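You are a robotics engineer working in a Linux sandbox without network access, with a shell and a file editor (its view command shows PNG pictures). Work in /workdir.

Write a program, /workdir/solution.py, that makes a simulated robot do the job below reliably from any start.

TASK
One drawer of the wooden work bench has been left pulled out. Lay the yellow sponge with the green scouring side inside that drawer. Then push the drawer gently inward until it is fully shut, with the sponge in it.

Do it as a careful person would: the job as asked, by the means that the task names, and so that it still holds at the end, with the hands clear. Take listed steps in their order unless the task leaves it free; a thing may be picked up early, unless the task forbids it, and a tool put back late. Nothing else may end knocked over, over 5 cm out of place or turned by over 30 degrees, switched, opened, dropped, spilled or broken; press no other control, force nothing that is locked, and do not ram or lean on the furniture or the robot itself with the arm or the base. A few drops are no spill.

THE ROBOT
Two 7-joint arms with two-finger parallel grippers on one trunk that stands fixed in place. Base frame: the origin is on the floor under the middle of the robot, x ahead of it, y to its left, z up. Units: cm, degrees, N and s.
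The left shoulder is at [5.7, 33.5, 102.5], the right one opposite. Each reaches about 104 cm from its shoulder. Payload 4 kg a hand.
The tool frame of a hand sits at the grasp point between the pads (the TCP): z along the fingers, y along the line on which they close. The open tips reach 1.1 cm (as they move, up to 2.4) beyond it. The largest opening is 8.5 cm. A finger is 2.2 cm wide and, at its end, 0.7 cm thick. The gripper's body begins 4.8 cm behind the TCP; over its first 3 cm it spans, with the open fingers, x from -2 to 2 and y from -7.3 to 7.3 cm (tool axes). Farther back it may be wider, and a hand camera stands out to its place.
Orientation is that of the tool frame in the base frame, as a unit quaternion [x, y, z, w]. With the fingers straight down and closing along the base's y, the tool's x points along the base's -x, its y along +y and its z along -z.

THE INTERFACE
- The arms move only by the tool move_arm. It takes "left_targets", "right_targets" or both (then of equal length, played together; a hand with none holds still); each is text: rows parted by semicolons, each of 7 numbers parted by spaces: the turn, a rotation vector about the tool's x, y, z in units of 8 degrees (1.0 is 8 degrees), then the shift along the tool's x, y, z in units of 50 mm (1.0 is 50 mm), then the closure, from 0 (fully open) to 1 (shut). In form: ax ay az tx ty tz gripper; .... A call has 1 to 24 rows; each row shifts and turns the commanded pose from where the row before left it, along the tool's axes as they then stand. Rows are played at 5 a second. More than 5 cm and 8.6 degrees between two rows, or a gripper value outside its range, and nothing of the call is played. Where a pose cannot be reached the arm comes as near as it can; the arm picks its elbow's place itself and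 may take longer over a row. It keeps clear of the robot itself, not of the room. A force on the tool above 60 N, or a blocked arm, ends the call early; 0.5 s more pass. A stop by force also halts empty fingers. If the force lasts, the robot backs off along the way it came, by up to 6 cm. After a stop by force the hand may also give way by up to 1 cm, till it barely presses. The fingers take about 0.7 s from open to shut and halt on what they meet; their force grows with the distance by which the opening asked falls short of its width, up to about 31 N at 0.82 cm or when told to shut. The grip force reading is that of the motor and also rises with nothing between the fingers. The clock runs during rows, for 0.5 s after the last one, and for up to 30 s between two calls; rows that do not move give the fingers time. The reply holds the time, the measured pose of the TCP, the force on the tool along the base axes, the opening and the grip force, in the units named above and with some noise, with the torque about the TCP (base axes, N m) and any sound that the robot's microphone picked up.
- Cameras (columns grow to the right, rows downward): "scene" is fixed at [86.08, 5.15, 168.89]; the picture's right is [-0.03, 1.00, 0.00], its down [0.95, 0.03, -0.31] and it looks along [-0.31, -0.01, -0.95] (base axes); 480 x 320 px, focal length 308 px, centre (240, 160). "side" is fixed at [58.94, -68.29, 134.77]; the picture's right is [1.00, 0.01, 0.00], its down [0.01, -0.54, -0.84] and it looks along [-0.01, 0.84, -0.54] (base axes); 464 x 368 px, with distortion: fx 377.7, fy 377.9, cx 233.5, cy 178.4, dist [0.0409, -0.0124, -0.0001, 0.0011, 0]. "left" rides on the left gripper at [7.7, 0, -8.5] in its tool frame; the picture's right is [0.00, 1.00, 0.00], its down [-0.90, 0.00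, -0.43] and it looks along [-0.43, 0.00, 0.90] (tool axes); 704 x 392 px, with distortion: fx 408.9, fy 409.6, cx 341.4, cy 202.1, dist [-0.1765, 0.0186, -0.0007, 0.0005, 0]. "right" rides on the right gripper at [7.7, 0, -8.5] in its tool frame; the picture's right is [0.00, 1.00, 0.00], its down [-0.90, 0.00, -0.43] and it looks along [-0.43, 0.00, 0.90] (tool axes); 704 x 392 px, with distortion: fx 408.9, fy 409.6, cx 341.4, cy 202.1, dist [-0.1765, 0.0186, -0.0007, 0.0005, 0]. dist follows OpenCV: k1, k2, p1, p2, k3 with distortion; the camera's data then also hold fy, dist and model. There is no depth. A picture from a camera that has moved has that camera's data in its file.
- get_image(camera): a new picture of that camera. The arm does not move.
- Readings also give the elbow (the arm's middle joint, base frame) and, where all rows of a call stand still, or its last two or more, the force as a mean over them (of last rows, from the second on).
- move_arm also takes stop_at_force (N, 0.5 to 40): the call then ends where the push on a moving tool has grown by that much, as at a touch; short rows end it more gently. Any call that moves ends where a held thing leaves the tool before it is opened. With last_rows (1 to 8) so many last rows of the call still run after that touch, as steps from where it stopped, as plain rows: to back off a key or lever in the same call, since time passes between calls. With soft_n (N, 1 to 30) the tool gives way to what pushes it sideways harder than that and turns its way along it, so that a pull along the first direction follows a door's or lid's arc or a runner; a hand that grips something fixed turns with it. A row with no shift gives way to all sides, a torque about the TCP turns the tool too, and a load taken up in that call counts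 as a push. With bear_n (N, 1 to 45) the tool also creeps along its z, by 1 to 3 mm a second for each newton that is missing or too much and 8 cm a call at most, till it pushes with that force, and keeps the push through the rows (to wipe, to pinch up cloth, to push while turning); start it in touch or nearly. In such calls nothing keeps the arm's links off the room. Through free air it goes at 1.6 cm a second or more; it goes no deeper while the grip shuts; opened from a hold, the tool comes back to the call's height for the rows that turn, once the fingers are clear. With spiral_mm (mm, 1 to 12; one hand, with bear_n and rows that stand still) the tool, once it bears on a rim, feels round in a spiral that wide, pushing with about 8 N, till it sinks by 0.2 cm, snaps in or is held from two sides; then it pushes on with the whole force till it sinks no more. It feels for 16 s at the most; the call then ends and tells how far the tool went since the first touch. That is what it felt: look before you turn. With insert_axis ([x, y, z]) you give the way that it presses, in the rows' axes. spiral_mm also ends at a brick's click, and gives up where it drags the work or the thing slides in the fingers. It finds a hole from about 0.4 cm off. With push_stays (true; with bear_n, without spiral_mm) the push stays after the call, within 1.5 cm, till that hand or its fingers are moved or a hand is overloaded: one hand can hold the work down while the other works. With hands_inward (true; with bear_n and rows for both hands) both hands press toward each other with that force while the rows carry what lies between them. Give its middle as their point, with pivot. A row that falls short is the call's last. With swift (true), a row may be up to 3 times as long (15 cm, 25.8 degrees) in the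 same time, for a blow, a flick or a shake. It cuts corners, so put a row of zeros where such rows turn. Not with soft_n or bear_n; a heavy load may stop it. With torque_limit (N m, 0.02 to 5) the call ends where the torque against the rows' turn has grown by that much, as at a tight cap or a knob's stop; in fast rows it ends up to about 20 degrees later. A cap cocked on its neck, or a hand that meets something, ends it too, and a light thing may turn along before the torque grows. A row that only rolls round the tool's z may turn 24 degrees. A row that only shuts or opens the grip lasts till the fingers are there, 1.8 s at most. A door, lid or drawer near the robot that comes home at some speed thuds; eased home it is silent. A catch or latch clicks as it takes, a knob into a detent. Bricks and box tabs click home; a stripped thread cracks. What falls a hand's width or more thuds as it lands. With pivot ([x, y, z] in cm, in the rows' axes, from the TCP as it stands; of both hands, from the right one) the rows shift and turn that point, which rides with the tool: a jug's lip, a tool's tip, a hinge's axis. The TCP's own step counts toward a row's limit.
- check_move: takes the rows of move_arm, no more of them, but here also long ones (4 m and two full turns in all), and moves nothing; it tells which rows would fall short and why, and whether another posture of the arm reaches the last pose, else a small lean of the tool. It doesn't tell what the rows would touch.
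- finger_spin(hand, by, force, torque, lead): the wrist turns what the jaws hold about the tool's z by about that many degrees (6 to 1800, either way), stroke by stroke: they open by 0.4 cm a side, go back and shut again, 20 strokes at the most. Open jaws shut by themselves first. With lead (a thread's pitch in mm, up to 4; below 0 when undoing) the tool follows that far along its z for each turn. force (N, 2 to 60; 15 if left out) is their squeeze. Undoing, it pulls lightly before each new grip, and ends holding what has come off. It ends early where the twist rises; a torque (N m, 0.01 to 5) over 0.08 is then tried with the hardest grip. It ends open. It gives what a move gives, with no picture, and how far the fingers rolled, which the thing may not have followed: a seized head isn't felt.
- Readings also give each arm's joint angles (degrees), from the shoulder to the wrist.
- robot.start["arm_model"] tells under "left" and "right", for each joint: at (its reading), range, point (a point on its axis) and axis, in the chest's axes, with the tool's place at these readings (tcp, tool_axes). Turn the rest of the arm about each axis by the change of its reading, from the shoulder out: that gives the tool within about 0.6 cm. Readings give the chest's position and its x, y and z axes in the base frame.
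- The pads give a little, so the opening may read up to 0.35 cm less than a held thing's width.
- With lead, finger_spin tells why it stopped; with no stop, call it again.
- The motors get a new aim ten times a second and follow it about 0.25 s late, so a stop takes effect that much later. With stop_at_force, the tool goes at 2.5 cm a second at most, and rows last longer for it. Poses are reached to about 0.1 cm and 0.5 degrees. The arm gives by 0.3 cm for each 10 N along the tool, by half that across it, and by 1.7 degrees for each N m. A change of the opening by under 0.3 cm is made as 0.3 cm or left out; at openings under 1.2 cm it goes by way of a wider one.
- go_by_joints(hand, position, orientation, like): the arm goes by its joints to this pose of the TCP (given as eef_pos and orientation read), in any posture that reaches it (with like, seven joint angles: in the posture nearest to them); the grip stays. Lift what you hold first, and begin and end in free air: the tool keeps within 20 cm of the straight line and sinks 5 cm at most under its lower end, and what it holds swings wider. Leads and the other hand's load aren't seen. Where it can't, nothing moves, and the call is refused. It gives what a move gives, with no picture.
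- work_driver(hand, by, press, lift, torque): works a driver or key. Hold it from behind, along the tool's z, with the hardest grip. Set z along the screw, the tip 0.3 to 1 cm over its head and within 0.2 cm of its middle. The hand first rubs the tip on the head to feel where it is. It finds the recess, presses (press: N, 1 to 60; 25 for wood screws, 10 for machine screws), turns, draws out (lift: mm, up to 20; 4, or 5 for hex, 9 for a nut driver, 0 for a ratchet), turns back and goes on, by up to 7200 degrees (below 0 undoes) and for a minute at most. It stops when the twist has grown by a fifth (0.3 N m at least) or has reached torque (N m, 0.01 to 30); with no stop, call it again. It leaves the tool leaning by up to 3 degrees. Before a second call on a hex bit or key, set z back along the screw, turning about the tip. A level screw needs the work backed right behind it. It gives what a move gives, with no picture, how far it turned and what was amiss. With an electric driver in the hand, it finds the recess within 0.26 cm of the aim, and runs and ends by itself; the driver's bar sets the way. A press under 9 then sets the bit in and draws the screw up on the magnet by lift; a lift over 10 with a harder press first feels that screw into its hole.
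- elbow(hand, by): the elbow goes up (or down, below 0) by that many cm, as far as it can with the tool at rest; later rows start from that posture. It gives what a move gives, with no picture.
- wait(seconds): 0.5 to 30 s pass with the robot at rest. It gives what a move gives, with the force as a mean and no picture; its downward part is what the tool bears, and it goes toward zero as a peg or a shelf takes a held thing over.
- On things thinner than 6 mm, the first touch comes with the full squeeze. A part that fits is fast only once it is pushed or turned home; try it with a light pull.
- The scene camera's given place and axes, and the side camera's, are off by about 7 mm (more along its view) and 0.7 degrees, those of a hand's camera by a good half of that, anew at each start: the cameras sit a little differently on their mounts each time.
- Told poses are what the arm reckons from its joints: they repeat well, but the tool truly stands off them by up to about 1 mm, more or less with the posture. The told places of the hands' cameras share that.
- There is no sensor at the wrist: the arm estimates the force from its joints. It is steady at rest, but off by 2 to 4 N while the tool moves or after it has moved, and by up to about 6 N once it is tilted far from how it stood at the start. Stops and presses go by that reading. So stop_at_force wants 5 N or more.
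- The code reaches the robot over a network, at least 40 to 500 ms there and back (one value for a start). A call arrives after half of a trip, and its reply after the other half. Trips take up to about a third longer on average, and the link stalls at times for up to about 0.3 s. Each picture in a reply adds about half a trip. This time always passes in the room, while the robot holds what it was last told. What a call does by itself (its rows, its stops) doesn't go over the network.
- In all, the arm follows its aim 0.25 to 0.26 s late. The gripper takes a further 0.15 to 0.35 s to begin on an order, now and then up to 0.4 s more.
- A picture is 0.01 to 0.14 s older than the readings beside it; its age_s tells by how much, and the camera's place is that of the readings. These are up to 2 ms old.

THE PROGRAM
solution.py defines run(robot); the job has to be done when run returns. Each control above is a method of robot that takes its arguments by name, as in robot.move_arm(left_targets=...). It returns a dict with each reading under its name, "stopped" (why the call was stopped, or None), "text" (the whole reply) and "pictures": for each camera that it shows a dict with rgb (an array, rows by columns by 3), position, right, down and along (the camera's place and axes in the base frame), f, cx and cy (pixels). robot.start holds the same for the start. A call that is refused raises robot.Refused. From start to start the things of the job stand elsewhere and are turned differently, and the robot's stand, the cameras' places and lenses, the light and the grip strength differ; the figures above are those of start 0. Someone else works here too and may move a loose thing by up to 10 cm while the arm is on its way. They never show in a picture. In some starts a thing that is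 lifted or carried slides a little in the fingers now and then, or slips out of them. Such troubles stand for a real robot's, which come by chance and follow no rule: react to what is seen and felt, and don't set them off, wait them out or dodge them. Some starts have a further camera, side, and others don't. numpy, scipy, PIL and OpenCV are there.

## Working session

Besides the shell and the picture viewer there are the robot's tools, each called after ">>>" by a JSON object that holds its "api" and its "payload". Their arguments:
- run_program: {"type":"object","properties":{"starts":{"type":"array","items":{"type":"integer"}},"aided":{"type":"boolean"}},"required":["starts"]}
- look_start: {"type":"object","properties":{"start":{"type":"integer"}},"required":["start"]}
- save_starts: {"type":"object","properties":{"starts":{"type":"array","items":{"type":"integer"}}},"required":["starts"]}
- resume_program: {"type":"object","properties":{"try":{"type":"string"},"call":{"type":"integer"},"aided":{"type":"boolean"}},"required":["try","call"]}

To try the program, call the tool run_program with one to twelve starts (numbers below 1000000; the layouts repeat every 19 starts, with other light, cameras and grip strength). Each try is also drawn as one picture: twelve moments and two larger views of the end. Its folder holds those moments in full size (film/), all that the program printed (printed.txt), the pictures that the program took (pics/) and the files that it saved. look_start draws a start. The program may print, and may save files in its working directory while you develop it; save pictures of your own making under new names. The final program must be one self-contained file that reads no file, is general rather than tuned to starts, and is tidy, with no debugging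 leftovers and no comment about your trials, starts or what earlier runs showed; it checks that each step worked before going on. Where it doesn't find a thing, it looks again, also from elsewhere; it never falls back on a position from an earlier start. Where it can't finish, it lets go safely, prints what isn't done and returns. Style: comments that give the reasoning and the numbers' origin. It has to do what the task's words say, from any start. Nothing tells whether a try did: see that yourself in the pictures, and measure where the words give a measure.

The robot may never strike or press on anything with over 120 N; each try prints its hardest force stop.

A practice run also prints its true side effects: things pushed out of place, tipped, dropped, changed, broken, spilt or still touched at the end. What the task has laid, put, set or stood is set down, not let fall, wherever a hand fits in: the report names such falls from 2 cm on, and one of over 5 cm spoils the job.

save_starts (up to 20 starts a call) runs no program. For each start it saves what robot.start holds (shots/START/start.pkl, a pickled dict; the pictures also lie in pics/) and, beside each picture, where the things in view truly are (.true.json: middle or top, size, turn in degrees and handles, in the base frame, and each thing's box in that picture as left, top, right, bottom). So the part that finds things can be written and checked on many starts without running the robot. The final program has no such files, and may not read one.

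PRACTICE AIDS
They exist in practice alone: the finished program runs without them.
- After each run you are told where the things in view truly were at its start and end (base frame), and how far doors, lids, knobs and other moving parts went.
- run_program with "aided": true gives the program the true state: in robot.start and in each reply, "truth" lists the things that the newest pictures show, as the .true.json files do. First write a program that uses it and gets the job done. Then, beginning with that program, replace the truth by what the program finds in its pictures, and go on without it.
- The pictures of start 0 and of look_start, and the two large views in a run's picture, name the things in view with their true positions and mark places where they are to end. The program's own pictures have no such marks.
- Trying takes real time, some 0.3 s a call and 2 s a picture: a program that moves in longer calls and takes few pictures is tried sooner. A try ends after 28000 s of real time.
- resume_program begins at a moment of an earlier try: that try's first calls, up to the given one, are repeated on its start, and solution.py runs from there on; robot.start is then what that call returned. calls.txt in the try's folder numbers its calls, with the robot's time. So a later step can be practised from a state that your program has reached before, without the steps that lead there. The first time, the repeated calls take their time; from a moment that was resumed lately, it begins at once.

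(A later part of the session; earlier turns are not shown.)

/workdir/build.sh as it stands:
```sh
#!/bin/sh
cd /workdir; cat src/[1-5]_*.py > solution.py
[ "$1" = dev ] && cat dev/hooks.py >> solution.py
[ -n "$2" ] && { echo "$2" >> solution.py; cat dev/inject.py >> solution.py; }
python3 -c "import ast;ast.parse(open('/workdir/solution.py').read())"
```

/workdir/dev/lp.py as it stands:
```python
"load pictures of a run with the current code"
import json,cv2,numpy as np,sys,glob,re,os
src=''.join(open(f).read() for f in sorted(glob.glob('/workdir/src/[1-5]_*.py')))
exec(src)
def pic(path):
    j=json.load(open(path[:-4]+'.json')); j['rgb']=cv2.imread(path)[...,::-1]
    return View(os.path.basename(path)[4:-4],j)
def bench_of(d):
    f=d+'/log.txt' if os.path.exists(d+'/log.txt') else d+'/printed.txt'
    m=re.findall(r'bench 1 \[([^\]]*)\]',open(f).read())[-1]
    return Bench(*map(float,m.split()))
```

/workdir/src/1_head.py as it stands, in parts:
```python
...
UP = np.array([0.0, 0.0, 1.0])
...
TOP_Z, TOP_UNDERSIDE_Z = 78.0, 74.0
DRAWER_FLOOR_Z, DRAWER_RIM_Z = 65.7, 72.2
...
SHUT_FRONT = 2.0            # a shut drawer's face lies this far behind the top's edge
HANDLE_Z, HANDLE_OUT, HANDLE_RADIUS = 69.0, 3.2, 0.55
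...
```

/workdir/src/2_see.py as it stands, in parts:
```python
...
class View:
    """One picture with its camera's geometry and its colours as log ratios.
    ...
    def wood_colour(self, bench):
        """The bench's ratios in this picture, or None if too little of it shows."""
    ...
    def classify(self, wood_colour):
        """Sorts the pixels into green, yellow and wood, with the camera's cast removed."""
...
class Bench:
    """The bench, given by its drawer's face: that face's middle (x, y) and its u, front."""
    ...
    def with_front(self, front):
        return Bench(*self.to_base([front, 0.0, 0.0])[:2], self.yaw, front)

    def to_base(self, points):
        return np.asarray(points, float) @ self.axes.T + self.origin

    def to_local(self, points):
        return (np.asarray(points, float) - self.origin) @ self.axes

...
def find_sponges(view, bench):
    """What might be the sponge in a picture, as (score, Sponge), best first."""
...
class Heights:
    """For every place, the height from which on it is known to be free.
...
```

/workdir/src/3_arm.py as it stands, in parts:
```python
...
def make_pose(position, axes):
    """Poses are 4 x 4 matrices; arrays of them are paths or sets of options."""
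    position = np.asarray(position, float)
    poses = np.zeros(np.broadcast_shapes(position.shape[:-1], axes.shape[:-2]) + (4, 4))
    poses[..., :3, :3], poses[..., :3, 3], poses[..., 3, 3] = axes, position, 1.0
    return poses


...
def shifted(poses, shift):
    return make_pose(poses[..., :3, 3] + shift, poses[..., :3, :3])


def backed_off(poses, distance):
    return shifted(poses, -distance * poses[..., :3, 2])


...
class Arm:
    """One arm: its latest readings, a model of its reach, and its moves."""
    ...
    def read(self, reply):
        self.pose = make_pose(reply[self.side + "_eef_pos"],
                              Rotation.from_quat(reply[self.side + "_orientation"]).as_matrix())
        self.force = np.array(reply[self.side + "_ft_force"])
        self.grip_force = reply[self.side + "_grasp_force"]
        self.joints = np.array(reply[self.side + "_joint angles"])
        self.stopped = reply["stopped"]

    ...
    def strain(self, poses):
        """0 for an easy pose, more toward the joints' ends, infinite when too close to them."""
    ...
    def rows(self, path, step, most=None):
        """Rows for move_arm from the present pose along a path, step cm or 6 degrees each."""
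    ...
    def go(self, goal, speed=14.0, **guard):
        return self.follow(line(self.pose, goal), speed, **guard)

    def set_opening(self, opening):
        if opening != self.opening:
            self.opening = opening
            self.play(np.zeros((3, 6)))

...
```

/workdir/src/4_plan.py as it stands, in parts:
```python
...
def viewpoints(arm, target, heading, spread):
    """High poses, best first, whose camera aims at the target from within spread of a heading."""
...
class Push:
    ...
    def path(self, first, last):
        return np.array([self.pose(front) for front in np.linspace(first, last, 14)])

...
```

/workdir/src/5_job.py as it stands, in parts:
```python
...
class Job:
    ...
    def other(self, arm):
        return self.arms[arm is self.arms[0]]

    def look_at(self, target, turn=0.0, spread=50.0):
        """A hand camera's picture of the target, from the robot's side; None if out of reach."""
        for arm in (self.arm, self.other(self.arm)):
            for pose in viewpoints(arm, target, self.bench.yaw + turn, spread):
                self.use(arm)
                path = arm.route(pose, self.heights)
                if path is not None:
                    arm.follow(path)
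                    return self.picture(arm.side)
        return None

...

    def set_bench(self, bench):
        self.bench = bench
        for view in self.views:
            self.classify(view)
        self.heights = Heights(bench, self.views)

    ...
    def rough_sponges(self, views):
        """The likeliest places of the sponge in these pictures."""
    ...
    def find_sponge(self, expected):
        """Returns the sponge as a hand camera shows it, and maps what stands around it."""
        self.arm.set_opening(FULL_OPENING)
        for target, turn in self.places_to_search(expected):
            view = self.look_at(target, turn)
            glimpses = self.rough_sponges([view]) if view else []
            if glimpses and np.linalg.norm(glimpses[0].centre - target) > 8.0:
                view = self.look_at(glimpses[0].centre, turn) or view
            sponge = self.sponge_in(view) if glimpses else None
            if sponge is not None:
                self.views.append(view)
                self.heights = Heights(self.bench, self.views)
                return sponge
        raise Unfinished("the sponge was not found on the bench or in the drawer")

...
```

```bash
cd /workdir && python3 - <<'E'
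def sub(f,a,b):
    s=open(f).read(); assert s.count(a)==1,(f,a,s.count(a)); open(f,'w').write(s.replace(a,b))
sub('src/5_job.py','''        for arm in (self.arm, self.other(self.arm)):
            for pose in viewpoints(arm, target, self.bench.yaw + turn, spread):
''','''        for arm in (self.arm, self.other(self.arm)):
            for pose in viewpoints(arm, target, self.bench.yaw + turn, spread):
''')
sub('src/5_job.py','''    def set_bench(self, bench):
''','''    def look_for_sponge(self, place, turn):
        """Into the drawer the camera looks from overhead, so that the walls hide nothing."""
        u, v, z = self.bench.to_local(place)
        if z < DRAWER_RIM_Z:
            place = self.bench.to_base([max(u, self.bench.middle), v, TOP_Z])
        return self.look_at(place, turn)

    def set_bench(self, bench):
''')
sub('src/5_job.py','''            view = self.look_at(target, turn)
            glimpses = self.rough_sponges([view]) if view else []
            if glimpses and np.linalg.norm(glimpses[0].centre - target) > 8.0:
                view = self.look_at(glimpses[0].centre, turn) or view
''','''            view = self.look_for_sponge(target, turn)
            glimpses = self.rough_sponges([view]) if view else []
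            if glimpses and np.linalg.norm(glimpses[0].centre - target) > 8.0:
                view = self.look_for_sponge(glimpses[0].centre, turn) or view
''')
E
grep bench runs/044_start316/log.txt | tail -1; tail -3 runs/044_start316/calls.txt | cut -c1-200; tail -12 runs/044_start316/log.txt | cut -c1-200
cat > dev/x_cycle.py <<'E'

def run(robot):
    bench=Bench(*BN)
    arm=Arm(robot,SIDE); rng=np.random.default_rng(1)
    heard=[]
    mv=robot.move_arm
    class R:
        start=robot.start; Refused=robot.Refused
        def move_arm(s,**k):
            r=robot.move_arm(**k); heard.append('thud' in r['text']); return r
        def __getattr__(s,k): return getattr(robot,k)
    arm.robot=R()
    H=Heights(bench.with_front(-6.0),[])
    # handle between the fingers, which close nearly upright
    opts=[]
    for L in (60,70,80):
        for sgn in (1,-1):
            for turn in (0,):
                z=np.array([np.sin(np.radians(L)),0,-np.cos(np.radians(L))]); x=np.array([0,sgn,0.]); ax=bench.axes@np.column_stack([x,np.cross(z,x),z])
                p=make_pose(bench.to_base([SHUT_FRONT-HANDLE_OUT,0,HANDLE_Z])-0.9*ax[:,2],ax)
                opts.append((float(arm.strain(p))+float(arm.strain(backed_off(p,8))),L,sgn,p))
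    opts.sort(key=lambda o:o[0]); print([(round(o[0],1),o[1],o[2]) for o in opts])
    g=opts[0][3]
    arm.set_opening(3.5)
    print(arm.go(shifted(backed_off(g,8),15*UP)),arm.go(backed_off(g,8)),arm.go(g,2.5,stop_at_force=9)); arm.set_opening(0.0)
    print(arm.position,arm.grip_force,arm.force)
    g=arm.pose.copy()
    for speed in (2.5,1.5,1.0,0.8,0.6,0.4,0.25):
        out=''
        for k in range(8):
            arm.go(shifted(g,-rng.uniform(1.6,2.4)*bench.inward),2.5)
            heard.clear()
            arm.go(shifted(g,0.7*bench.inward),speed)
            out+='T' if any(heard) else '.'
        print(speed,out,arm.position,arm.force,flush=True)
    arm.set_opening(3.5); arm.go(backed_off(g,8),5)
E
```

```text
  [10s #5] bench 1 [ 41.1  16.4  -0.2 -23. ] 0.48
47 91.5 s check_move
48 94.4 s move_arm
49 94.5 s get_image
  [77s #41] bear [-0.5, 2.5, 40.0] -> -0.53
  HEARD at 82s heard: thud
  [82s #42] r [60.99, 16.25, 69.15] q [47, 71, -10, 60, 53, 41, 92] F [-0.2, 0.6, 2.3] w 0.0 30.4 stopped in row 21 (right hand): the force on the tool changed by as much as was asked; the heard: thud
  [82s #42] bear [6.0, 0.8, 17.6] -> 2.1
  [85s #43] r [61.35, 16.44, 68.53] q [46, 72, -11, 57, 52, 43, 95] F [-0.4, 0.0, 2.5] w 0.0 29.5 stopped in row 14 (right hand): the force on the tool changed by as much as was asked; the
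  [85s #43] bear [6.0, 0.8, 20.6] -> 2.09
  [88s #44] r [53.38, 16.47, 68.53] q [53, 67, -7, 72, 55, 38, 82] F [1.5, -2.7, 1.5] w 0.0 30.1 
  [89s #45] r [53.41, 16.49, 80.54] q [50, 56, -13, 72, 50, 48, 91] F [2.4, -0.1, 1.6] w 0.0 29.6 
  [91s #46] r [53.39, 16.52, 80.5] q [50, 56, -13, 72, 50, 48, 91] F [1.8, -0.7, 1.9] w 8.52 0.1 
  [94s #48] r [35.25, 16.45, 103.03] q [54, 35, -26, 66, 31, 79, 99] F [0.8, -1.8, 2.1] w 8.52 0.1 
  [94s #49] handle 2.1000000000000094
The drawer is shut.
```

```bash
cd /workdir && ./build.sh && { echo "BN=(41.1,16.2,0.0,-23.0); SIDE='right'"; cat dev/x_cycle.py; } >> solution.py
```

```text
(no output)
```

>>> {"api": "resume_program", "payload": {"try": "044_start316", "call": 49}}

```text
start 316: the program ran to its end; ended at 379 s after 128 calls; force stops 0; side effects: none; picture: runs/045_start316/film.png
truly, at the start (base frame, cm): sponge middle [68.1, -14.4, 79.6]; inside of the left bench drawer top [58.0, 16.0, 65.7], turned 0.0 degrees; left bench drawer middle [59.4, 16.0, 67.2], slid to 25.0 (shut 0.0, open 32.0)
truly, at the end (base frame, cm): sponge middle [78.8, 13.1, 67.3]; left bench drawer middle [83.9, 16.0, 67.2], slid to 0.49 (shut 0.0, open 32.0); gas can with the hills middle [97.7, 20.0, 87.5], turned -104.0 degrees
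truly, parts that move: left bench drawer slides from 0 (shut) to 320 (open) mm: 250 at the start, -0 to 250 on the way, 4.9 at the end; kitchen scale tare button slides from 0 (shut) to 2 (open) mm: -0 at the start, -0 to -0 on the way, -0 at the end; right bench drawer slides from 0 (shut) to 320 (open) mm: 0 at the start, 0 to 0 on the way, 0 at the end
[(0.0, 60, 1), (0.0, 60, -1), (0.0, 70, 1), (0.0, 70, -1), (0.7, 80, 1), (0.7, 80, -1)]
True True True
[62.1  16.07 69.42] 36.5 [-0.5  0.6  3. ]
2.5 ........ [61.83 16.06 69.44] [-8.9 -5.8  7.8]
1.5 ........ [61.65 16.08 69.4 ] [-9.3 -1.2 11.8]
1.0 ........ [61.64 16.06 69.42] [-8.6 -0.6  5.8]
0.8 ........ [61.78 16.05 69.39] [-9.6 -0.7  3.5]
0.6 ........ [61.73 16.03 69.42] [-8.8 -5.3 -3.4]
0.4 ........ [61.72 16.14 69.43] [-9.7 -6.2 -2.4]
0.25 ........ [61.63 16.07 69.4 ] [-8.6  0.7  0.8]
```

```bash
cd /workdir && python3 - <<'E'
s=open('dev/x_cycle.py').read()
s=s.replace("arm.go(shifted(g,0.7*bench.inward),speed)\n            out+='T' if any(heard) else '.'","arm.go(shifted(g,1.7*bench.inward),speed)\n            out+=('T' if any(heard) else '.')+f'{-arm.force[0]:.0f} '")
s=s.replace("rng.uniform(1.6,2.4)","rng.uniform(2.6,3.2)")
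open('dev/x_cycle.py','w').write(s)
E
./build.sh && { echo "BN=(41.1,16.2,0.0,-23.0); SIDE='right'"; cat dev/x_cycle.py; } >> solution.py
```

```text
(no output)
```

>>> {"api": "resume_program", "payload": {"try": "044_start316", "call": 49}}

```text
start 316: the program ran to its end; ended at 568 s after 151 calls; force stops 0; side effects: none; picture: runs/046_start316/film.png
truly, at the start (base frame, cm): sponge middle [68.1, -14.4, 79.6]; inside of the left bench drawer top [58.0, 16.0, 65.7], turned 0.0 degrees; left bench drawer middle [59.4, 16.0, 67.2], slid to 25.0 (shut 0.0, open 32.0)
truly, at the end (base frame, cm): left bench drawer middle [84.3, 16.0, 67.2], slid to 0.03 (shut 0.0, open 32.0); gas can with the hills middle [97.7, 20.0, 87.5], turned -104.0 degrees; gas can with the chequered stripes middle [98.7, 6.3, 87.5], turned -95.0 degrees
truly, parts that move: left bench drawer slides from 0 (shut) to 320 (open) mm: 250 at the start, -0 to 250 on the way, 0.3 at the end
[(0.0, 60, 1), (0.0, 60, -1), (0.0, 70, 1), (0.0, 70, -1), (0.7, 80, 1), (0.7, 80, -1)]
True True True
[62.04 16.15 69.46] 36.6 [-1.9 -0.5  2.6]
2.5 T22 T19 T20 T20 T17 T16 T23 T19  [62.11 16.15 69.43] [-18.9  -5.5   7.3]
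1.5 T20 T18 T21 T17 T18 T17 T19 T16  [62.16 16.15 69.41] [-16.5  -4.4   2.3]
1.0 T16 T17 .16 T14 T17 T20 T20 T15  [62.16 16.12 69.4 ] [-14.8  -1.   -3.6]
0.8 .17 T17 T17 .18 .20 T15 .18 T18  [62.17 16.08 69.41] [-17.6  -4.1  -3.3]
0.6 T22 .17 T15 .18 T17 T5 T14 .16  [62.18 16.1  69.39] [-15.5 -10.    0.6]
0.4 .19 .18 .21 T18 T19 T20 .17 .18  [62.28 16.15 69.33] [-18.   -0.6  -5.7]
0.25 .16 T14 .16 T4 T13 T16 .12 .14  [62.28 16.09 69.34] [-14.2   1.4  -9.3]
```

```bash
cd /workdir && grep -n "look_for_sponge" src/5_job.py && ./build.sh dev "SEED=2; MODES=[('drop',1,-1,0),('drop',1,0.8,1),('drop',1,0.8,1),('drop',2,0.1,0.6)]" && tail -3 solution.py
```

```text
75:    def look_for_sponge(self, place, turn):
150:            view = self.look_for_sponge(target, turn)
153:                view = self.look_for_sponge(glimpses[0].centre, turn) or view
        return seen,p
    Job.look_again=la2
    _run2(robot)
```

>>> {"api": "run_program", "payload": {"starts": [303,317,318,319,320,321], "aided": true}}

```text
start 303: the program ran to its end; ended at 142 s after 66 calls; force stops 0; side effects: none; picture: runs/047_start303/film.png
truly, at the start (base frame, cm): sponge middle [77.7, 27.9, 79.6]; inside of the left bench drawer top [58.0, 16.0, 65.7], turned 0.0 degrees; left bench drawer middle [59.4, 16.0, 67.2], slid to 25.0 (shut 0.0, open 32.0)
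truly, at the end (base frame, cm): sponge middle [80.6, 15.8, 67.3]; left bench drawer middle [84.4, 16.0, 67.2], slid to -0.0 (shut 0.0, open 32.0)
truly, parts that move: left bench drawer slides from 0 (shut) to 320 (open) mm: 250 at the start, -0 to 250 on the way, -0 at the end
The drawer stands 24.9 cm out.
  INJECT drop ('drop', 1, 0.8, 1) [-6.   2.6 83.6]
The sponge is not in the fingers.
The sponge lies in the drawer.
  HEARD at 128s heard: thud
The drawer is shut.

start 317: the program ran to its end; ended at 116 s after 64 calls; force stops 0; side effects: none; picture: runs/047_start317/film.png
truly, at the start (base frame, cm): sponge middle [80.5, 4.0, 79.6]; inside of the left bench drawer top [63.0, 16.0, 65.7], turned 0.0 degrees; left bench drawer middle [64.4, 16.0, 67.2], slid to 25.0 (shut 0.0, open 32.0)
truly, at the end (base frame, cm): sponge middle [84.3, 16.8, 67.3]; left bench drawer middle [89.4, 16.0, 67.2], slid to -0.0 (shut 0.0, open 32.0)
truly, parts that move: left bench drawer slides from 0 (shut) to 320 (open) mm: 250 at the start, -0 to 250 on the way, -0 at the end
The drawer stands 25.2 cm out.
  INJECT drop ('drop', 1, -1, 0) [ 0.7 -8.6 83.8]
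The sponge is not in the fingers.
The sponge lies in the drawer.
  HEARD at 103s heard: thud
The drawer is shut.

start 318: the program ran to its end; ended at 201 s after 93 calls; force stops 0; side effects: none; picture: runs/047_start318/film.png
truly, at the start (base frame, cm): sponge middle [82.3, -7.3, 79.6]; inside of the left bench drawer top [53.0, 11.0, 65.7], turned 0.0 degrees; left bench drawer middle [54.4, 11.0, 67.2], slid to 25.0 (shut 0.0, open 32.0)
truly, at the end (base frame, cm): sponge middle [73.3, 11.6, 67.3]; left bench drawer middle [79.4, 11.0, 67.2], slid to 0.0 (shut 0.0, open 32.0)
truly, parts that move: left bench drawer slides from 0 (shut) to 320 (open) mm: 250 at the start, -0 to 250 on the way, 0 at the end; kitchen scale tare button slides from 0 (shut) to 2 (open) mm: -0 at the start, -0 to -0 on the way, -0 at the end
The drawer stands 25.0 cm out.
  INJECT drop ('drop', 1, 0.8, 1) [-7.3 -5.2 83.8]
The sponge is not in the fingers.
Sliding the sponge by 2 cm.
The sponge lies in the drawer.
The drawer is shut.

start 319: the program ran to its end; ended at 189 s after 121 calls; force stops 0; side effects: none; picture: runs/047_start319/film.png
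truly, at the start (base frame, cm): sponge middle [88.4, -28.2, 79.6]; inside of the left bench drawer top [63.0, 16.0, 65.7], turned 0.0 degrees; left bench drawer middle [64.4, 16.0, 67.2], slid to 25.0 (shut 0.0, open 32.0)
truly, at the end (base frame, cm): sponge middle [82.4, 17.1, 67.3]; left bench drawer middle [89.4, 16.0, 67.2], slid to 0.0 (shut 0.0, open 32.0)
truly, parts that move: left bench drawer slides from 0 (shut) to 320 (open) mm: 250 at the start, -0 to 250 on the way, 0 at the end; kitchen scale tare button slides from 0 (shut) to 2 (open) mm: -0 at the start, -0 to -0 on the way, -0 at the end; right bench drawer slides from 0 (shut) to 320 (open) mm: 0 at the start, 0 to 0 on the way, 0 at the end
The drawer stands 25.3 cm out.
  INJECT drop ('drop', 1, 0.8, 1) [-3.1 -5.3 83.8]
  HEARD at 88s heard: thud
The sponge is not in the fingers.
The sponge lies in the drawer.
  HEARD at 176s heard: thud
The drawer is shut.

start 320: the program ran to its end; ended at 111 s after 64 calls; force stops 0; side effects: none; picture: runs/047_start320/film.png
truly, at the start (base frame, cm): sponge middle [69.8, 13.8, 79.6]; inside of the left bench drawer top [58.0, 11.0, 65.7], turned 0.0 degrees; left bench drawer middle [59.4, 11.0, 67.2], slid to 25.0 (shut 0.0, open 32.0)
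truly, at the end (base frame, cm): sponge middle [79.2, 11.3, 67.3]; left bench drawer middle [84.4, 11.0, 67.2], slid to 0.0 (shut 0.0, open 32.0)
truly, parts that move: left bench drawer slides from 0 (shut) to 320 (open) mm: 250 at the start, -0 to 250 on the way, 0 at the end
The drawer stands 25.0 cm out.
  INJECT drop ('drop', 1, -1, 0) [-1.8  1.6 83.8]
The sponge is not in the fingers.
The sponge lies in the drawer.
  HEARD at 96s heard: thud
The drawer is shut.

start 321: the program ran to its end; ended at 163 s after 79 calls; force stops 0; side effects: none; picture: runs/047_start321/film.png
truly, at the start (base frame, cm): sponge middle [76.6, 17.4, 79.6]; inside of the left bench drawer top [53.0, 21.0, 65.7], turned 0.0 degrees; left bench drawer middle [54.4, 21.0, 67.2], slid to 25.0 (shut 0.0, open 32.0)
truly, at the end (base frame, cm): sponge middle [72.4, 18.2, 67.3]; left bench drawer middle [79.4, 21.0, 67.2], slid to -0.0 (shut 0.0, open 32.0)
truly, parts that move: left bench drawer slides from 0 (shut) to 320 (open) mm: 250 at the start, -0 to 250 on the way, -0 at the end
The drawer stands 24.4 cm out.
  INJECT drop ('drop', 1, -1, 0) [-0.2  0.1 84. ]
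The sponge is not in the fingers.
The sponge lies in the drawer.
  HEARD at 147s heard: thud
The drawer is shut.
```

```bash
cd /workdir && n=0; for d in runs/*; do [ -d $d/pics ] && [ ! -f $d/pics/000_side.png ] && [ -f $d/pics/000_scene.png ] && n=$((n+1)); done; echo "runs without side picture: $n"
./build.sh dev && cat >> solution.py <<'E'

_run3=run
def run(robot):
    robot.start['pictures'].pop('side',None)
    _run3(robot)
E
python3 -c "print([ (s,s%19) for s in (399,406,413,416,408,414,402,410,401,404)])"
```

```text
runs without side picture: 0
[(399, 0), (406, 7), (413, 14), (416, 17), (408, 9), (414, 15), (402, 3), (410, 11), (401, 2), (404, 5)]
```

>>> {"api": "run_program", "payload": {"starts": [399,406,413,416,408,414,402,410,401,404], "aided": true}}

```text
start 399: the program ran to its end; ended at 158 s after 67 calls; force stops 0; side effects: none; picture: runs/048_start399/film.png
truly, at the start (base frame, cm): sponge middle [89.8, -5.6, 79.6]; inside of the left bench drawer top [63.0, 1.0, 65.7], turned 0.0 degrees; left bench drawer middle [64.4, 1.0, 67.2], slid to 25.0 (shut 0.0, open 32.0)
truly, at the end (base frame, cm): sponge middle [84.2, 2.0, 67.3]; left bench drawer middle [89.4, 1.0, 67.2], slid to 0.0 (shut 0.0, open 32.0)
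truly, parts that move: left bench drawer slides from 0 (shut) to 320 (open) mm: 250 at the start, -0 to 250 on the way, 0 at the end; kitchen scale tare button slides from 0 (shut) to 2 (open) mm: -0 at the start, -0 to -0 on the way, -0 at the end
The drawer stands 25.4 cm out.
Sliding the sponge by 16 cm.
The sponge lies in the drawer.
The drawer is shut.

start 406: the program ran to its end; ended at 167 s after 69 calls; force stops 0; side effects: none; picture: runs/048_start406/film.png
truly, at the start (base frame, cm): sponge middle [65.4, -54.4, 79.6]; inside of the left bench drawer top [48.8, -26.2, 65.7], turned -45.0 degrees; left bench drawer middle [49.8, -27.1, 67.2], slid to 25.0 (shut 0.0, open 32.0); gas can with the fir tree middle [62.9, -68.2, 87.5], turned -137.0 degrees; valve cap middle [72.9, -59.6, 97.0], turned -140.0 degrees; gas can with the chequered stripes middle [72.9, -59.6, 87.5], turned -140.0 degrees; valve cap middle [73.6, -77.3, 97.0], turned -102.0 degrees; valve cap middle [81.9, -49.2, 97.0], turned -150.0 degrees
truly, at the end (base frame, cm): sponge middle [64.2, -40.9, 67.3]; left bench drawer middle [67.4, -44.8, 67.2], slid to 0.0 (shut 0.0, open 32.0)
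truly, parts that move: left bench drawer slides from 0 (shut) to 320 (open) mm: 250 at the start, -0 to 250 on the way, 0 at the end; kitchen scale tare button slides from 0 (shut) to 2 (open) mm: -0 at the start, -0 to -0 on the way, -0 at the end; right bench drawer slides from 0 (shut) to 320 (open) mm: 0 at the start, 0 to 0 on the way, 0 at the end
The drawer stands 25.0 cm out.
Sliding the sponge by 8 cm.
The sponge lies in the drawer.
  HEARD at 154s heard: thud
The drawer is shut.

start 413: the program ran to its end; ended at 156 s after 59 calls; force stops 0; side effects: none; picture: runs/048_start413/film.png
truly, at the start (base frame, cm): sponge middle [82.3, -7.3, 79.6]; inside of the left bench drawer top [53.0, 11.0, 65.7], turned 0.0 degrees; left bench drawer middle [54.4, 11.0, 67.2], slid to 25.0 (shut 0.0, open 32.0); valve cap middle [92.7, 19.2, 97.0], turned -104.0 degrees; gas can with the hills middle [92.7, 19.2, 87.5], turned -104.0 degrees
truly, at the end (base frame, cm): sponge middle [74.3, 11.6, 67.3]; left bench drawer middle [79.4, 11.0, 67.2], slid to 0.0 (shut 0.0, open 32.0)
truly, parts that move: left bench drawer slides from 0 (shut) to 320 (open) mm: 250 at the start, -0 to 250 on the way, 0 at the end; kitchen scale tare button slides from 0 (shut) to 2 (open) mm: -0 at the start, -0 to -0 on the way, -0 at the end
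The drawer stands 24.9 cm out.
The sponge lies in the drawer.
  HEARD at 143s heard: thud
The drawer is shut.

start 416: the program ran to its end; ended at 142 s after 57 calls; force stops 0; side effects: none; picture: runs/048_start416/film.png
truly, at the start (base frame, cm): sponge middle [76.6, 17.4, 79.6]; inside of the left bench drawer top [53.0, 21.0, 65.7], turned 0.0 degrees; left bench drawer middle [54.4, 21.0, 67.2], slid to 25.0 (shut 0.0, open 32.0)
truly, at the end (base frame, cm): sponge middle [75.8, 20.9, 67.3]; left bench drawer middle [79.4, 21.0, 67.2], slid to 0.0 (shut 0.0, open 32.0)
truly, parts that move: left bench drawer slides from 0 (shut) to 320 (open) mm: 250 at the start, -0 to 250 on the way, 0 at the end
The drawer stands 24.6 cm out.
The sponge lies in the drawer.
The drawer is shut.

start 408: the program ran to its end; ended at 170 s after 69 calls; force stops 0; side effects: none; picture: runs/048_start408/film.png
truly, at the start (base frame, cm): sponge middle [84.2, 8.9, 79.6]; inside of the left bench drawer top [63.0, 21.0, 65.7], turned 0.0 degrees; left bench drawer middle [64.4, 21.0, 67.2], slid to 25.0 (shut 0.0, open 32.0)
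truly, at the end (base frame, cm): sponge middle [84.6, 22.0, 67.3]; left bench drawer middle [89.4, 21.0, 67.2], slid to -0.0 (shut 0.0, open 32.0)
truly, parts that move: left bench drawer slides from 0 (shut) to 320 (open) mm: 250 at the start, -0 to 250 on the way, -0 at the end; kitchen scale tare button slides from 0 (shut) to 2 (open) mm: -0 at the start, -0 to -0 on the way, -0 at the end
The drawer stands 25.7 cm out.
Sliding the sponge by 8 cm.
The sponge lies in the drawer.
  HEARD at 157s heard: thud
The drawer is shut.

start 414: the program ran to its end; ended at 176 s after 67 calls; force stops 0; side effects: none; picture: runs/048_start414/film.png
truly, at the start (base frame, cm): sponge middle [88.4, -28.2, 79.6]; inside of the left bench drawer top [63.0, 16.0, 65.7], turned 0.0 degrees; left bench drawer middle [64.4, 16.0, 67.2], slid to 25.0 (shut 0.0, open 32.0)
truly, at the end (base frame, cm): sponge middle [85.6, 15.9, 67.3]; left bench drawer middle [89.4, 16.0, 67.2], slid to -0.0 (shut 0.0, open 32.0)
truly, parts that move: left bench drawer slides from 0 (shut) to 320 (open) mm: 250 at the start, -0 to 250 on the way, -0 at the end; kitchen scale tare button slides from 0 (shut) to 2 (open) mm: -0 at the start, -0 to -0 on the way, -0 at the end; right bench drawer slides from 0 (shut) to 320 (open) mm: 0 at the start, 0 to 0 on the way, 0 at the end
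The drawer stands 24.9 cm out.
The sponge lies in the drawer.
The drawer is shut.

start 402: the program ran to its end; ended at 110 s after 42 calls; force stops 0; side effects: none; picture: runs/048_start402/film.png
truly, at the start (base frame, cm): sponge middle [73.6, 9.8, 79.6]; inside of the left bench drawer top [58.0, 16.0, 65.7], turned 0.0 degrees; left bench drawer middle [59.4, 16.0, 67.2], slid to 25.0 (shut 0.0, open 32.0)
truly, at the end (base frame, cm): sponge middle [78.5, 17.2, 67.3]; left bench drawer middle [84.4, 16.0, 67.2], slid to 0.0 (shut 0.0, open 32.0)
truly, parts that move: left bench drawer slides from 0 (shut) to 320 (open) mm: 250 at the start, -0 to 250 on the way, 0 at the end
The drawer stands 25.2 cm out.
The sponge lies in the drawer.
  HEARD at 95s heard: thud
The drawer is shut.

start 410: the program ran to its end; ended at 117 s after 68 calls; force stops 0; side effects: none; picture: runs/048_start410/film.png
truly, at the start (base frame, cm): sponge middle [71.9, -7.0, 79.6]; inside of the left bench drawer top [58.0, 11.0, 65.7], turned 0.0 degrees; left bench drawer middle [59.4, 11.0, 67.2], slid to 25.0 (shut 0.0, open 32.0)
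truly, at the end (base frame, cm): sponge middle [79.5, 12.5, 67.3]; left bench drawer middle [84.4, 11.0, 67.2], slid to -0.0 (shut 0.0, open 32.0)
truly, parts that move: left bench drawer slides from 0 (shut) to 320 (open) mm: 250 at the start, -0 to 250 on the way, -0 at the end
The drawer stands 25.5 cm out.
The sponge lies in the drawer.
The drawer is shut.

start 401: the program ran to its end; ended at 205 s after 104 calls; force stops 0; side effects: none; picture: runs/048_start401/film.png
truly, at the start (base frame, cm): sponge middle [75.7, 6.6, 79.6]; inside of the left bench drawer top [58.0, 11.0, 65.7], turned 0.0 degrees; left bench drawer middle [59.4, 11.0, 67.2], slid to 25.0 (shut 0.0, open 32.0)
truly, at the end (base frame, cm): sponge middle [52.2, 11.3, 67.3]; inside of the left bench drawer top [58.0, 11.0, 65.7], turned 0.0 degrees; left bench drawer middle [59.4, 11.0, 67.2], slid to 25.0 (shut 0.0, open 32.0)
truly, parts that move: left bench drawer slides from 0 (shut) to 320 (open) mm: 250 at the start, 250 to 250 on the way, 250 at the end; kitchen scale tare button slides from 0 (shut) to 2 (open) mm: -0 at the start, -0 to -0 on the way, -0 at the end; right bench drawer slides from 0 (shut) to 320 (open) mm: 0 at the start, 0 to 0 on the way, 0 at the end; stove knob turns from 0 (shut) to 160 (open) degrees: 0 at the start, 0 to 0 on the way, 0 at the end
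The drawer stands 24.8 cm out.
Not done: lay the sponge in it, shut the drawer (the sponge was not found on the bench or in the drawer).

start 404: the program ran to its end; ended at 173 s after 61 calls; force stops 0; side effects: none; picture: runs/048_start404/film.png
truly, at the start (base frame, cm): sponge middle [84.8, 11.7, 79.6]; inside of the left bench drawer top [58.0, 21.0, 65.7], turned 0.0 degrees; left bench drawer middle [59.4, 21.0, 67.2], slid to 25.0 (shut 0.0, open 32.0)
truly, at the end (base frame, cm): sponge middle [79.9, 21.7, 67.3]; left bench drawer middle [84.4, 21.0, 67.2], slid to 0.0 (shut 0.0, open 32.0)
truly, parts that move: left bench drawer slides from 0 (shut) to 320 (open) mm: 250 at the start, -0 to 250 on the way, 0 at the end; kitchen scale tare button slides from 0 (shut) to 2 (open) mm: -0 at the start, -0 to -0 on the way, -0 at the end
The drawer stands 25.1 cm out.
The sponge lies in the drawer.
The drawer is shut.
```

```bash
cd /workdir && grep -vE '\] [lr] \[' runs/048_start401/log.txt | uniq | cut -c1-200; ls runs/048_start401/pics/*.png | xargs -n1 basename | tr '\n' ' '; cat dev/mont.py
```

```text
  [0s #0] bench 3 [ 41.1  10.6  -0.1 -22.6] 0.56
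  [0s #0] sponges scene [(0.92, [75.8, 6.4, 79.6], 81, 'green up'), (0.92, [75.9, 6.4, 79.6], 81, 'green up')] 1.4s [75.7, 6.6, 79.6]
  [0s #0] sponges right [] 0.0s [75.7, 6.6, 79.6]
  [0s #0] sponges left [] 0.0s [75.7, 6.6, 79.6]
  [15s #5] unwind [  0. -42. -31. 111.  34.  94. 104.] -> [2.4, -7.4, 19.1, 110.5, 2.6, 76.7, 156.3] [30.28, 41.62, 105.99]
  [18s #8] bench 4 [ 40.9  11.   -0.1 -22.8] 0.54
  [18s #8] bench 1 [ 40.8  11.2  -0.2 -22.8] 0.53
The drawer stands 24.8 cm out.
  [18s #9] sponges scene [(0.92, [75.9, 6.4, 79.6], 82, 'green up'), (0.92, [75.9, 6.4, 79.6], 82, 'green up')] 1.5s [75.7, 6.6, 79.6]
  [23s #12] sponges left [(0.95, [75.3, 6.3, 79.6], 81, 'green up'), (0.95, [75.3, 6.3, 79.6], 81, 'green up')] 2.1s [75.7, 6.6, 79.6]
  [32s #14] grasp left [75.3  6.5 81. ] [  81.   -5. -170.] [71. 74. 75.]
  [32s #15] again (array([75.9,  6.4, 79.6]), 80) [75.7, 6.6, 79.6]
  [55s #28] sponges left [(0.54, [51.8, 11.1, 67.3], 20, 'green up'), (0.54, [51.8, 11.2, 67.3], 19, 'green up')] 1.4s [52.2, 11.3, 67.3]
  [55s #29] sponges scene [(0.61, [99.0, -11.4, 82.5], 121, 'on its end'), (0.53, [99.9, -12.0, 81.0], 4, 'on its edge')] 0.7s [52.2, 11.3, 67.3]
  [62s #32] sponges left [(0.42, [97.1, -10.6, 82.5], 178, 'on its end'), (0.41, [117.6, 36.6, 82.5], 33, 'on its end')] 1.5s [52.2, 11.3, 67.3]
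  [62s #32] sponges scene [(0.61, [99.0, -11.4, 82.5], 121, 'on its end'), (0.53, [99.9, -12.0, 81.0], 4, 'on its edge')] 0.7s [52.2, 11.3, 67.3]
  [65s #35] sponges left [(0.43, [97.2, -10.6, 82.5], 3, 'on its end'), (0.43, [97.2, -10.5, 82.5], 3, 'on its end')] 1.2s [52.2, 11.3, 67.3]
  [65s #35] sponges scene [(0.61, [99.0, -11.4, 82.5], 121, 'on its end'), (0.53, [99.9, -12.0, 81.0], 4, 'on its edge')] 0.7s [52.2, 11.3, 67.3]
  [80s #40] sponges left [(0.46, [118.4, 24.5, 82.5], 179, 'on its end'), (0.45, [118.5, 25.9, 81.0], 93, 'on its edge')] 1.2s [52.2, 11.3, 67.3]
  [84s #43] sponges left [(0.45, [113.7, -53.1, 81.0], 5, 'on its edge'), (0.43, [97.3, -9.7, 82.5], 113, 'on its end')] 1.6s [52.2, 11.3, 67.3]
  [100s #48] sponges left [(0.55, [51.8, 11.2, 67.3], 20, 'green up'), (0.54, [51.8, 11.1, 67.3], 20, 'green up')] 1.4s [52.2, 11.3, 67.3]
  [100s #48] sponges left [(0.55, [51.8, 11.2, 67.3], 20, 'green up'), (0.54, [51.8, 11.1, 67.3], 20, 'green up')] 1.5s [52.2, 11.3, 67.3]
  [105s #51] sponges left [(0.5, [117.6, 26.1, 82.5], 8, 'on its end'), (0.49, [117.5, 27.6, 81.0], 95, 'on its edge')] 0.7s [52.2, 11.3, 67.3]
  [108s #54] sponges left [(0.4, [118.2, 24.4, 82.5], 1, 'on its end'), (0.39, [118.5, 54.2, 82.5], 29, 'on its end')] 0.9s [52.2, 11.3, 67.3]
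  [114s #57] sponges left [(0.43, [96.9, -10.8, 82.5], 10, 'on its end'), (0.43, [96.9, -10.8, 82.5], 10, 'on its end')] 1.1s [52.2, 11.3, 67.3]
  [118s #60] sponges left [(0.49, [97.1, -10.5, 82.5], 6, 'on its end'), (0.46, [96.9, -9.0, 81.0], 95, 'on its edge')] 0.5s [52.2, 11.3, 67.3]
  [122s #63] sponges left [(0.44, [118.9, 38.1, 81.0], 120, 'on its edge'), (0.44, [118.9, 38.0, 81.0], 120, 'on its edge')] 1.0s [52.2, 11.3, 67.3]
  [126s #66] sponges left [(0.5, [117.8, 35.2, 82.5], 6, 'on its end'), (0.48, [117.6, 51.9, 81.0], 106, 'on its edge')] 0.5s [52.2, 11.3, 67.3]
  [129s #69] sponges left [(0.4, [118.5, 24.4, 82.5], 2, 'on its end'), (0.37, [118.6, 25.9, 81.0], 94, 'on its edge')] 0.8s [52.2, 11.3, 67.3]
  [144s #74] sponges left [(0.42, [116.5, 25.7, 82.5], 145, 'on its end'), (0.42, [117.0, 25.2, 82.5], 144, 'on its end')] 0.8s [52.2, 11.3, 67.3]
  [158s #79] sponges left [(0.5, [122.1, -17.5, 79.6], 76, 'green up'), (0.47, [117.4, 33.0, 81.0], 92, 'on its edge')] 0.7s [52.2, 11.3, 67.3]
  [161s #82] sponges left [(0.52, [120.5, -19.2, 79.6], 161, 'green up'), (0.39, [111.5, -12.7, 82.5], 164, 'on its end')] 0.5s [52.2, 11.3, 67.3]
  [164s #85] sponges left [(0.29, [96.4, -10.7, 82.5], 3, 'on its end'), (0.29, [95.8, -10.9, 79.6], 4, 'green up')] 0.4s [52.2, 11.3, 67.3]
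  [182s #92] sponges right [] 0.0s [52.2, 11.3, 67.3]
  [190s #96] sponges right [(0.41, [116.8, 53.3, 82.5], 27, 'on its end'), (0.39, [117.3, 37.5, 82.5], 16, 'on its end')] 0.6s [52.2, 11.3, 67.3]
  [201s #102] sponges left [(0.44, [118.2, 49.5, 82.5], 177, 'on its end'), (0.43, [118.4, 52.5, 81.0], 91, 'on its edge')] 0.3s [52.2, 11.3, 67.3]
Not done: lay the sponge in it, shut the drawer (the sponge was not found on the bench or in the drawer).
000_left.png 000_right.png 000_scene.png 000_side.png 010_left.png 011_scene.png 014_left.png 018_left.png 022_left.png 035_left.png 036_scene.png 039_left.png 043_left.png 050_left.png 054_left.png 061_left.png 065_left.png 068_left.png 073_left.png 076_left.png 080_left.png 083_left.png 087_left.png 093_left.png 099_left.png 103_left.png 106_left.png 115_right.png 119_right.png 126_left.png import pickle,cv2,numpy as np,sys
def load(i): return pickle.load(open(f'/workdir/shots/{i}/start.pkl','rb'))
def mont(ims,cols,size,labels=None):
    W,H=size; rows=(len(ims)+cols-1)//cols
    out=np.zeros((rows*H,cols*W,3),np.uint8)
    for k,im in enumerate(ims):
        s=min(W/im.shape[1],H/im.shape[0])
        r=cv2.resize(im,(int(im.shape[1]*s),int(im.shape[0]*s)),interpolation=cv2.INTER_AREA if s<1 else cv2.INTER_CUBIC).copy()
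        if labels: cv2.putText(r,str(labels[k]),(4,16),0,0.55,(255,0,255),2)
        out[k//cols*H:k//cols*H+r.shape[0],k%cols*W:k%cols*W+r.shape[1]]=r
    return out
def save(n,im): cv2.imwrite(n,im[...,::-1])
if __name__=='__main__':
    S=[load(i) for i in range(19)]
    for i,s in enumerate(S):
        p=s['pictures']
        print(i,s['left_eef_pos'],s['right_eef_pos'],s['chest position'],s['left_orientation'],s['right_orientation'])
        for c in ('scene','side','left'):
            print('    ',c,p[c]['rgb'].shape,p[c]['position'],np.round(p[c]['along'],2),p[c]['f'],p[c].get('dist'),p[c].get('model'))
    save('dev/m_scene_a.png',mont([s['pictures']['scene']['rgb'] for s in S[:9]],3,(520,380),list(range(9))))
    save('dev/m_scene_b.png',mont([s['pictures']['scene']['rgb'] for s in S[9:]],4,(480,360),list(range(9,19))))
    save('dev/m_side.png',mont([s['pictures']['side']['rgb'] for s in S],5,(380,300),list(range(19))))
```

```bash
cd /workdir && cat > dev/t_cls.py <<'E'
import sys; sys.path.insert(0,'/workdir/dev')
from lp import *
d=sys.argv[1]; b=bench_of(d); rows=[]
for n in sys.argv[2:]:
    p=f'{d}/pics/{n}.png'; v=pic(p); c=v.wood_colour(b); v.classify(c if c is not None else View.WOOD)
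    im=cv2.imread(p); cl=np.uint8(np.stack([v.wood*90,255*np.maximum(v.green,v.yellow),255*v.yellow],-1))
    print(n,'wood',c,[(round(float(o),2),s.centre.round(1).tolist(),s.rest) for o,s in find_sponges(v,b)[:2]])
    rows.append(cv2.resize(np.hstack([im,cl]),(1400,390)))
cv2.imwrite('dev/a.png',np.vstack(rows))
E
python3 dev/t_cls.py runs/048_start401 014_left 035_left 061_left
```

```text
014_left wood [0.23996583 0.25131974] [(0.95, [75.3, 6.3, 79.6], 'green up'), (0.95, [75.3, 6.3, 79.6], 'green up')]
035_left wood [0.23991615 0.252657  ] [(0.54, [51.8, 11.1, 67.3], 'green up'), (0.54, [51.8, 11.1, 67.3], 'green up')]
061_left wood [0.24058819 0.25240502] [(0.54, [51.8, 11.2, 67.3], 'green up'), (0.54, [51.8, 11.2, 67.3], 'green up')]
```

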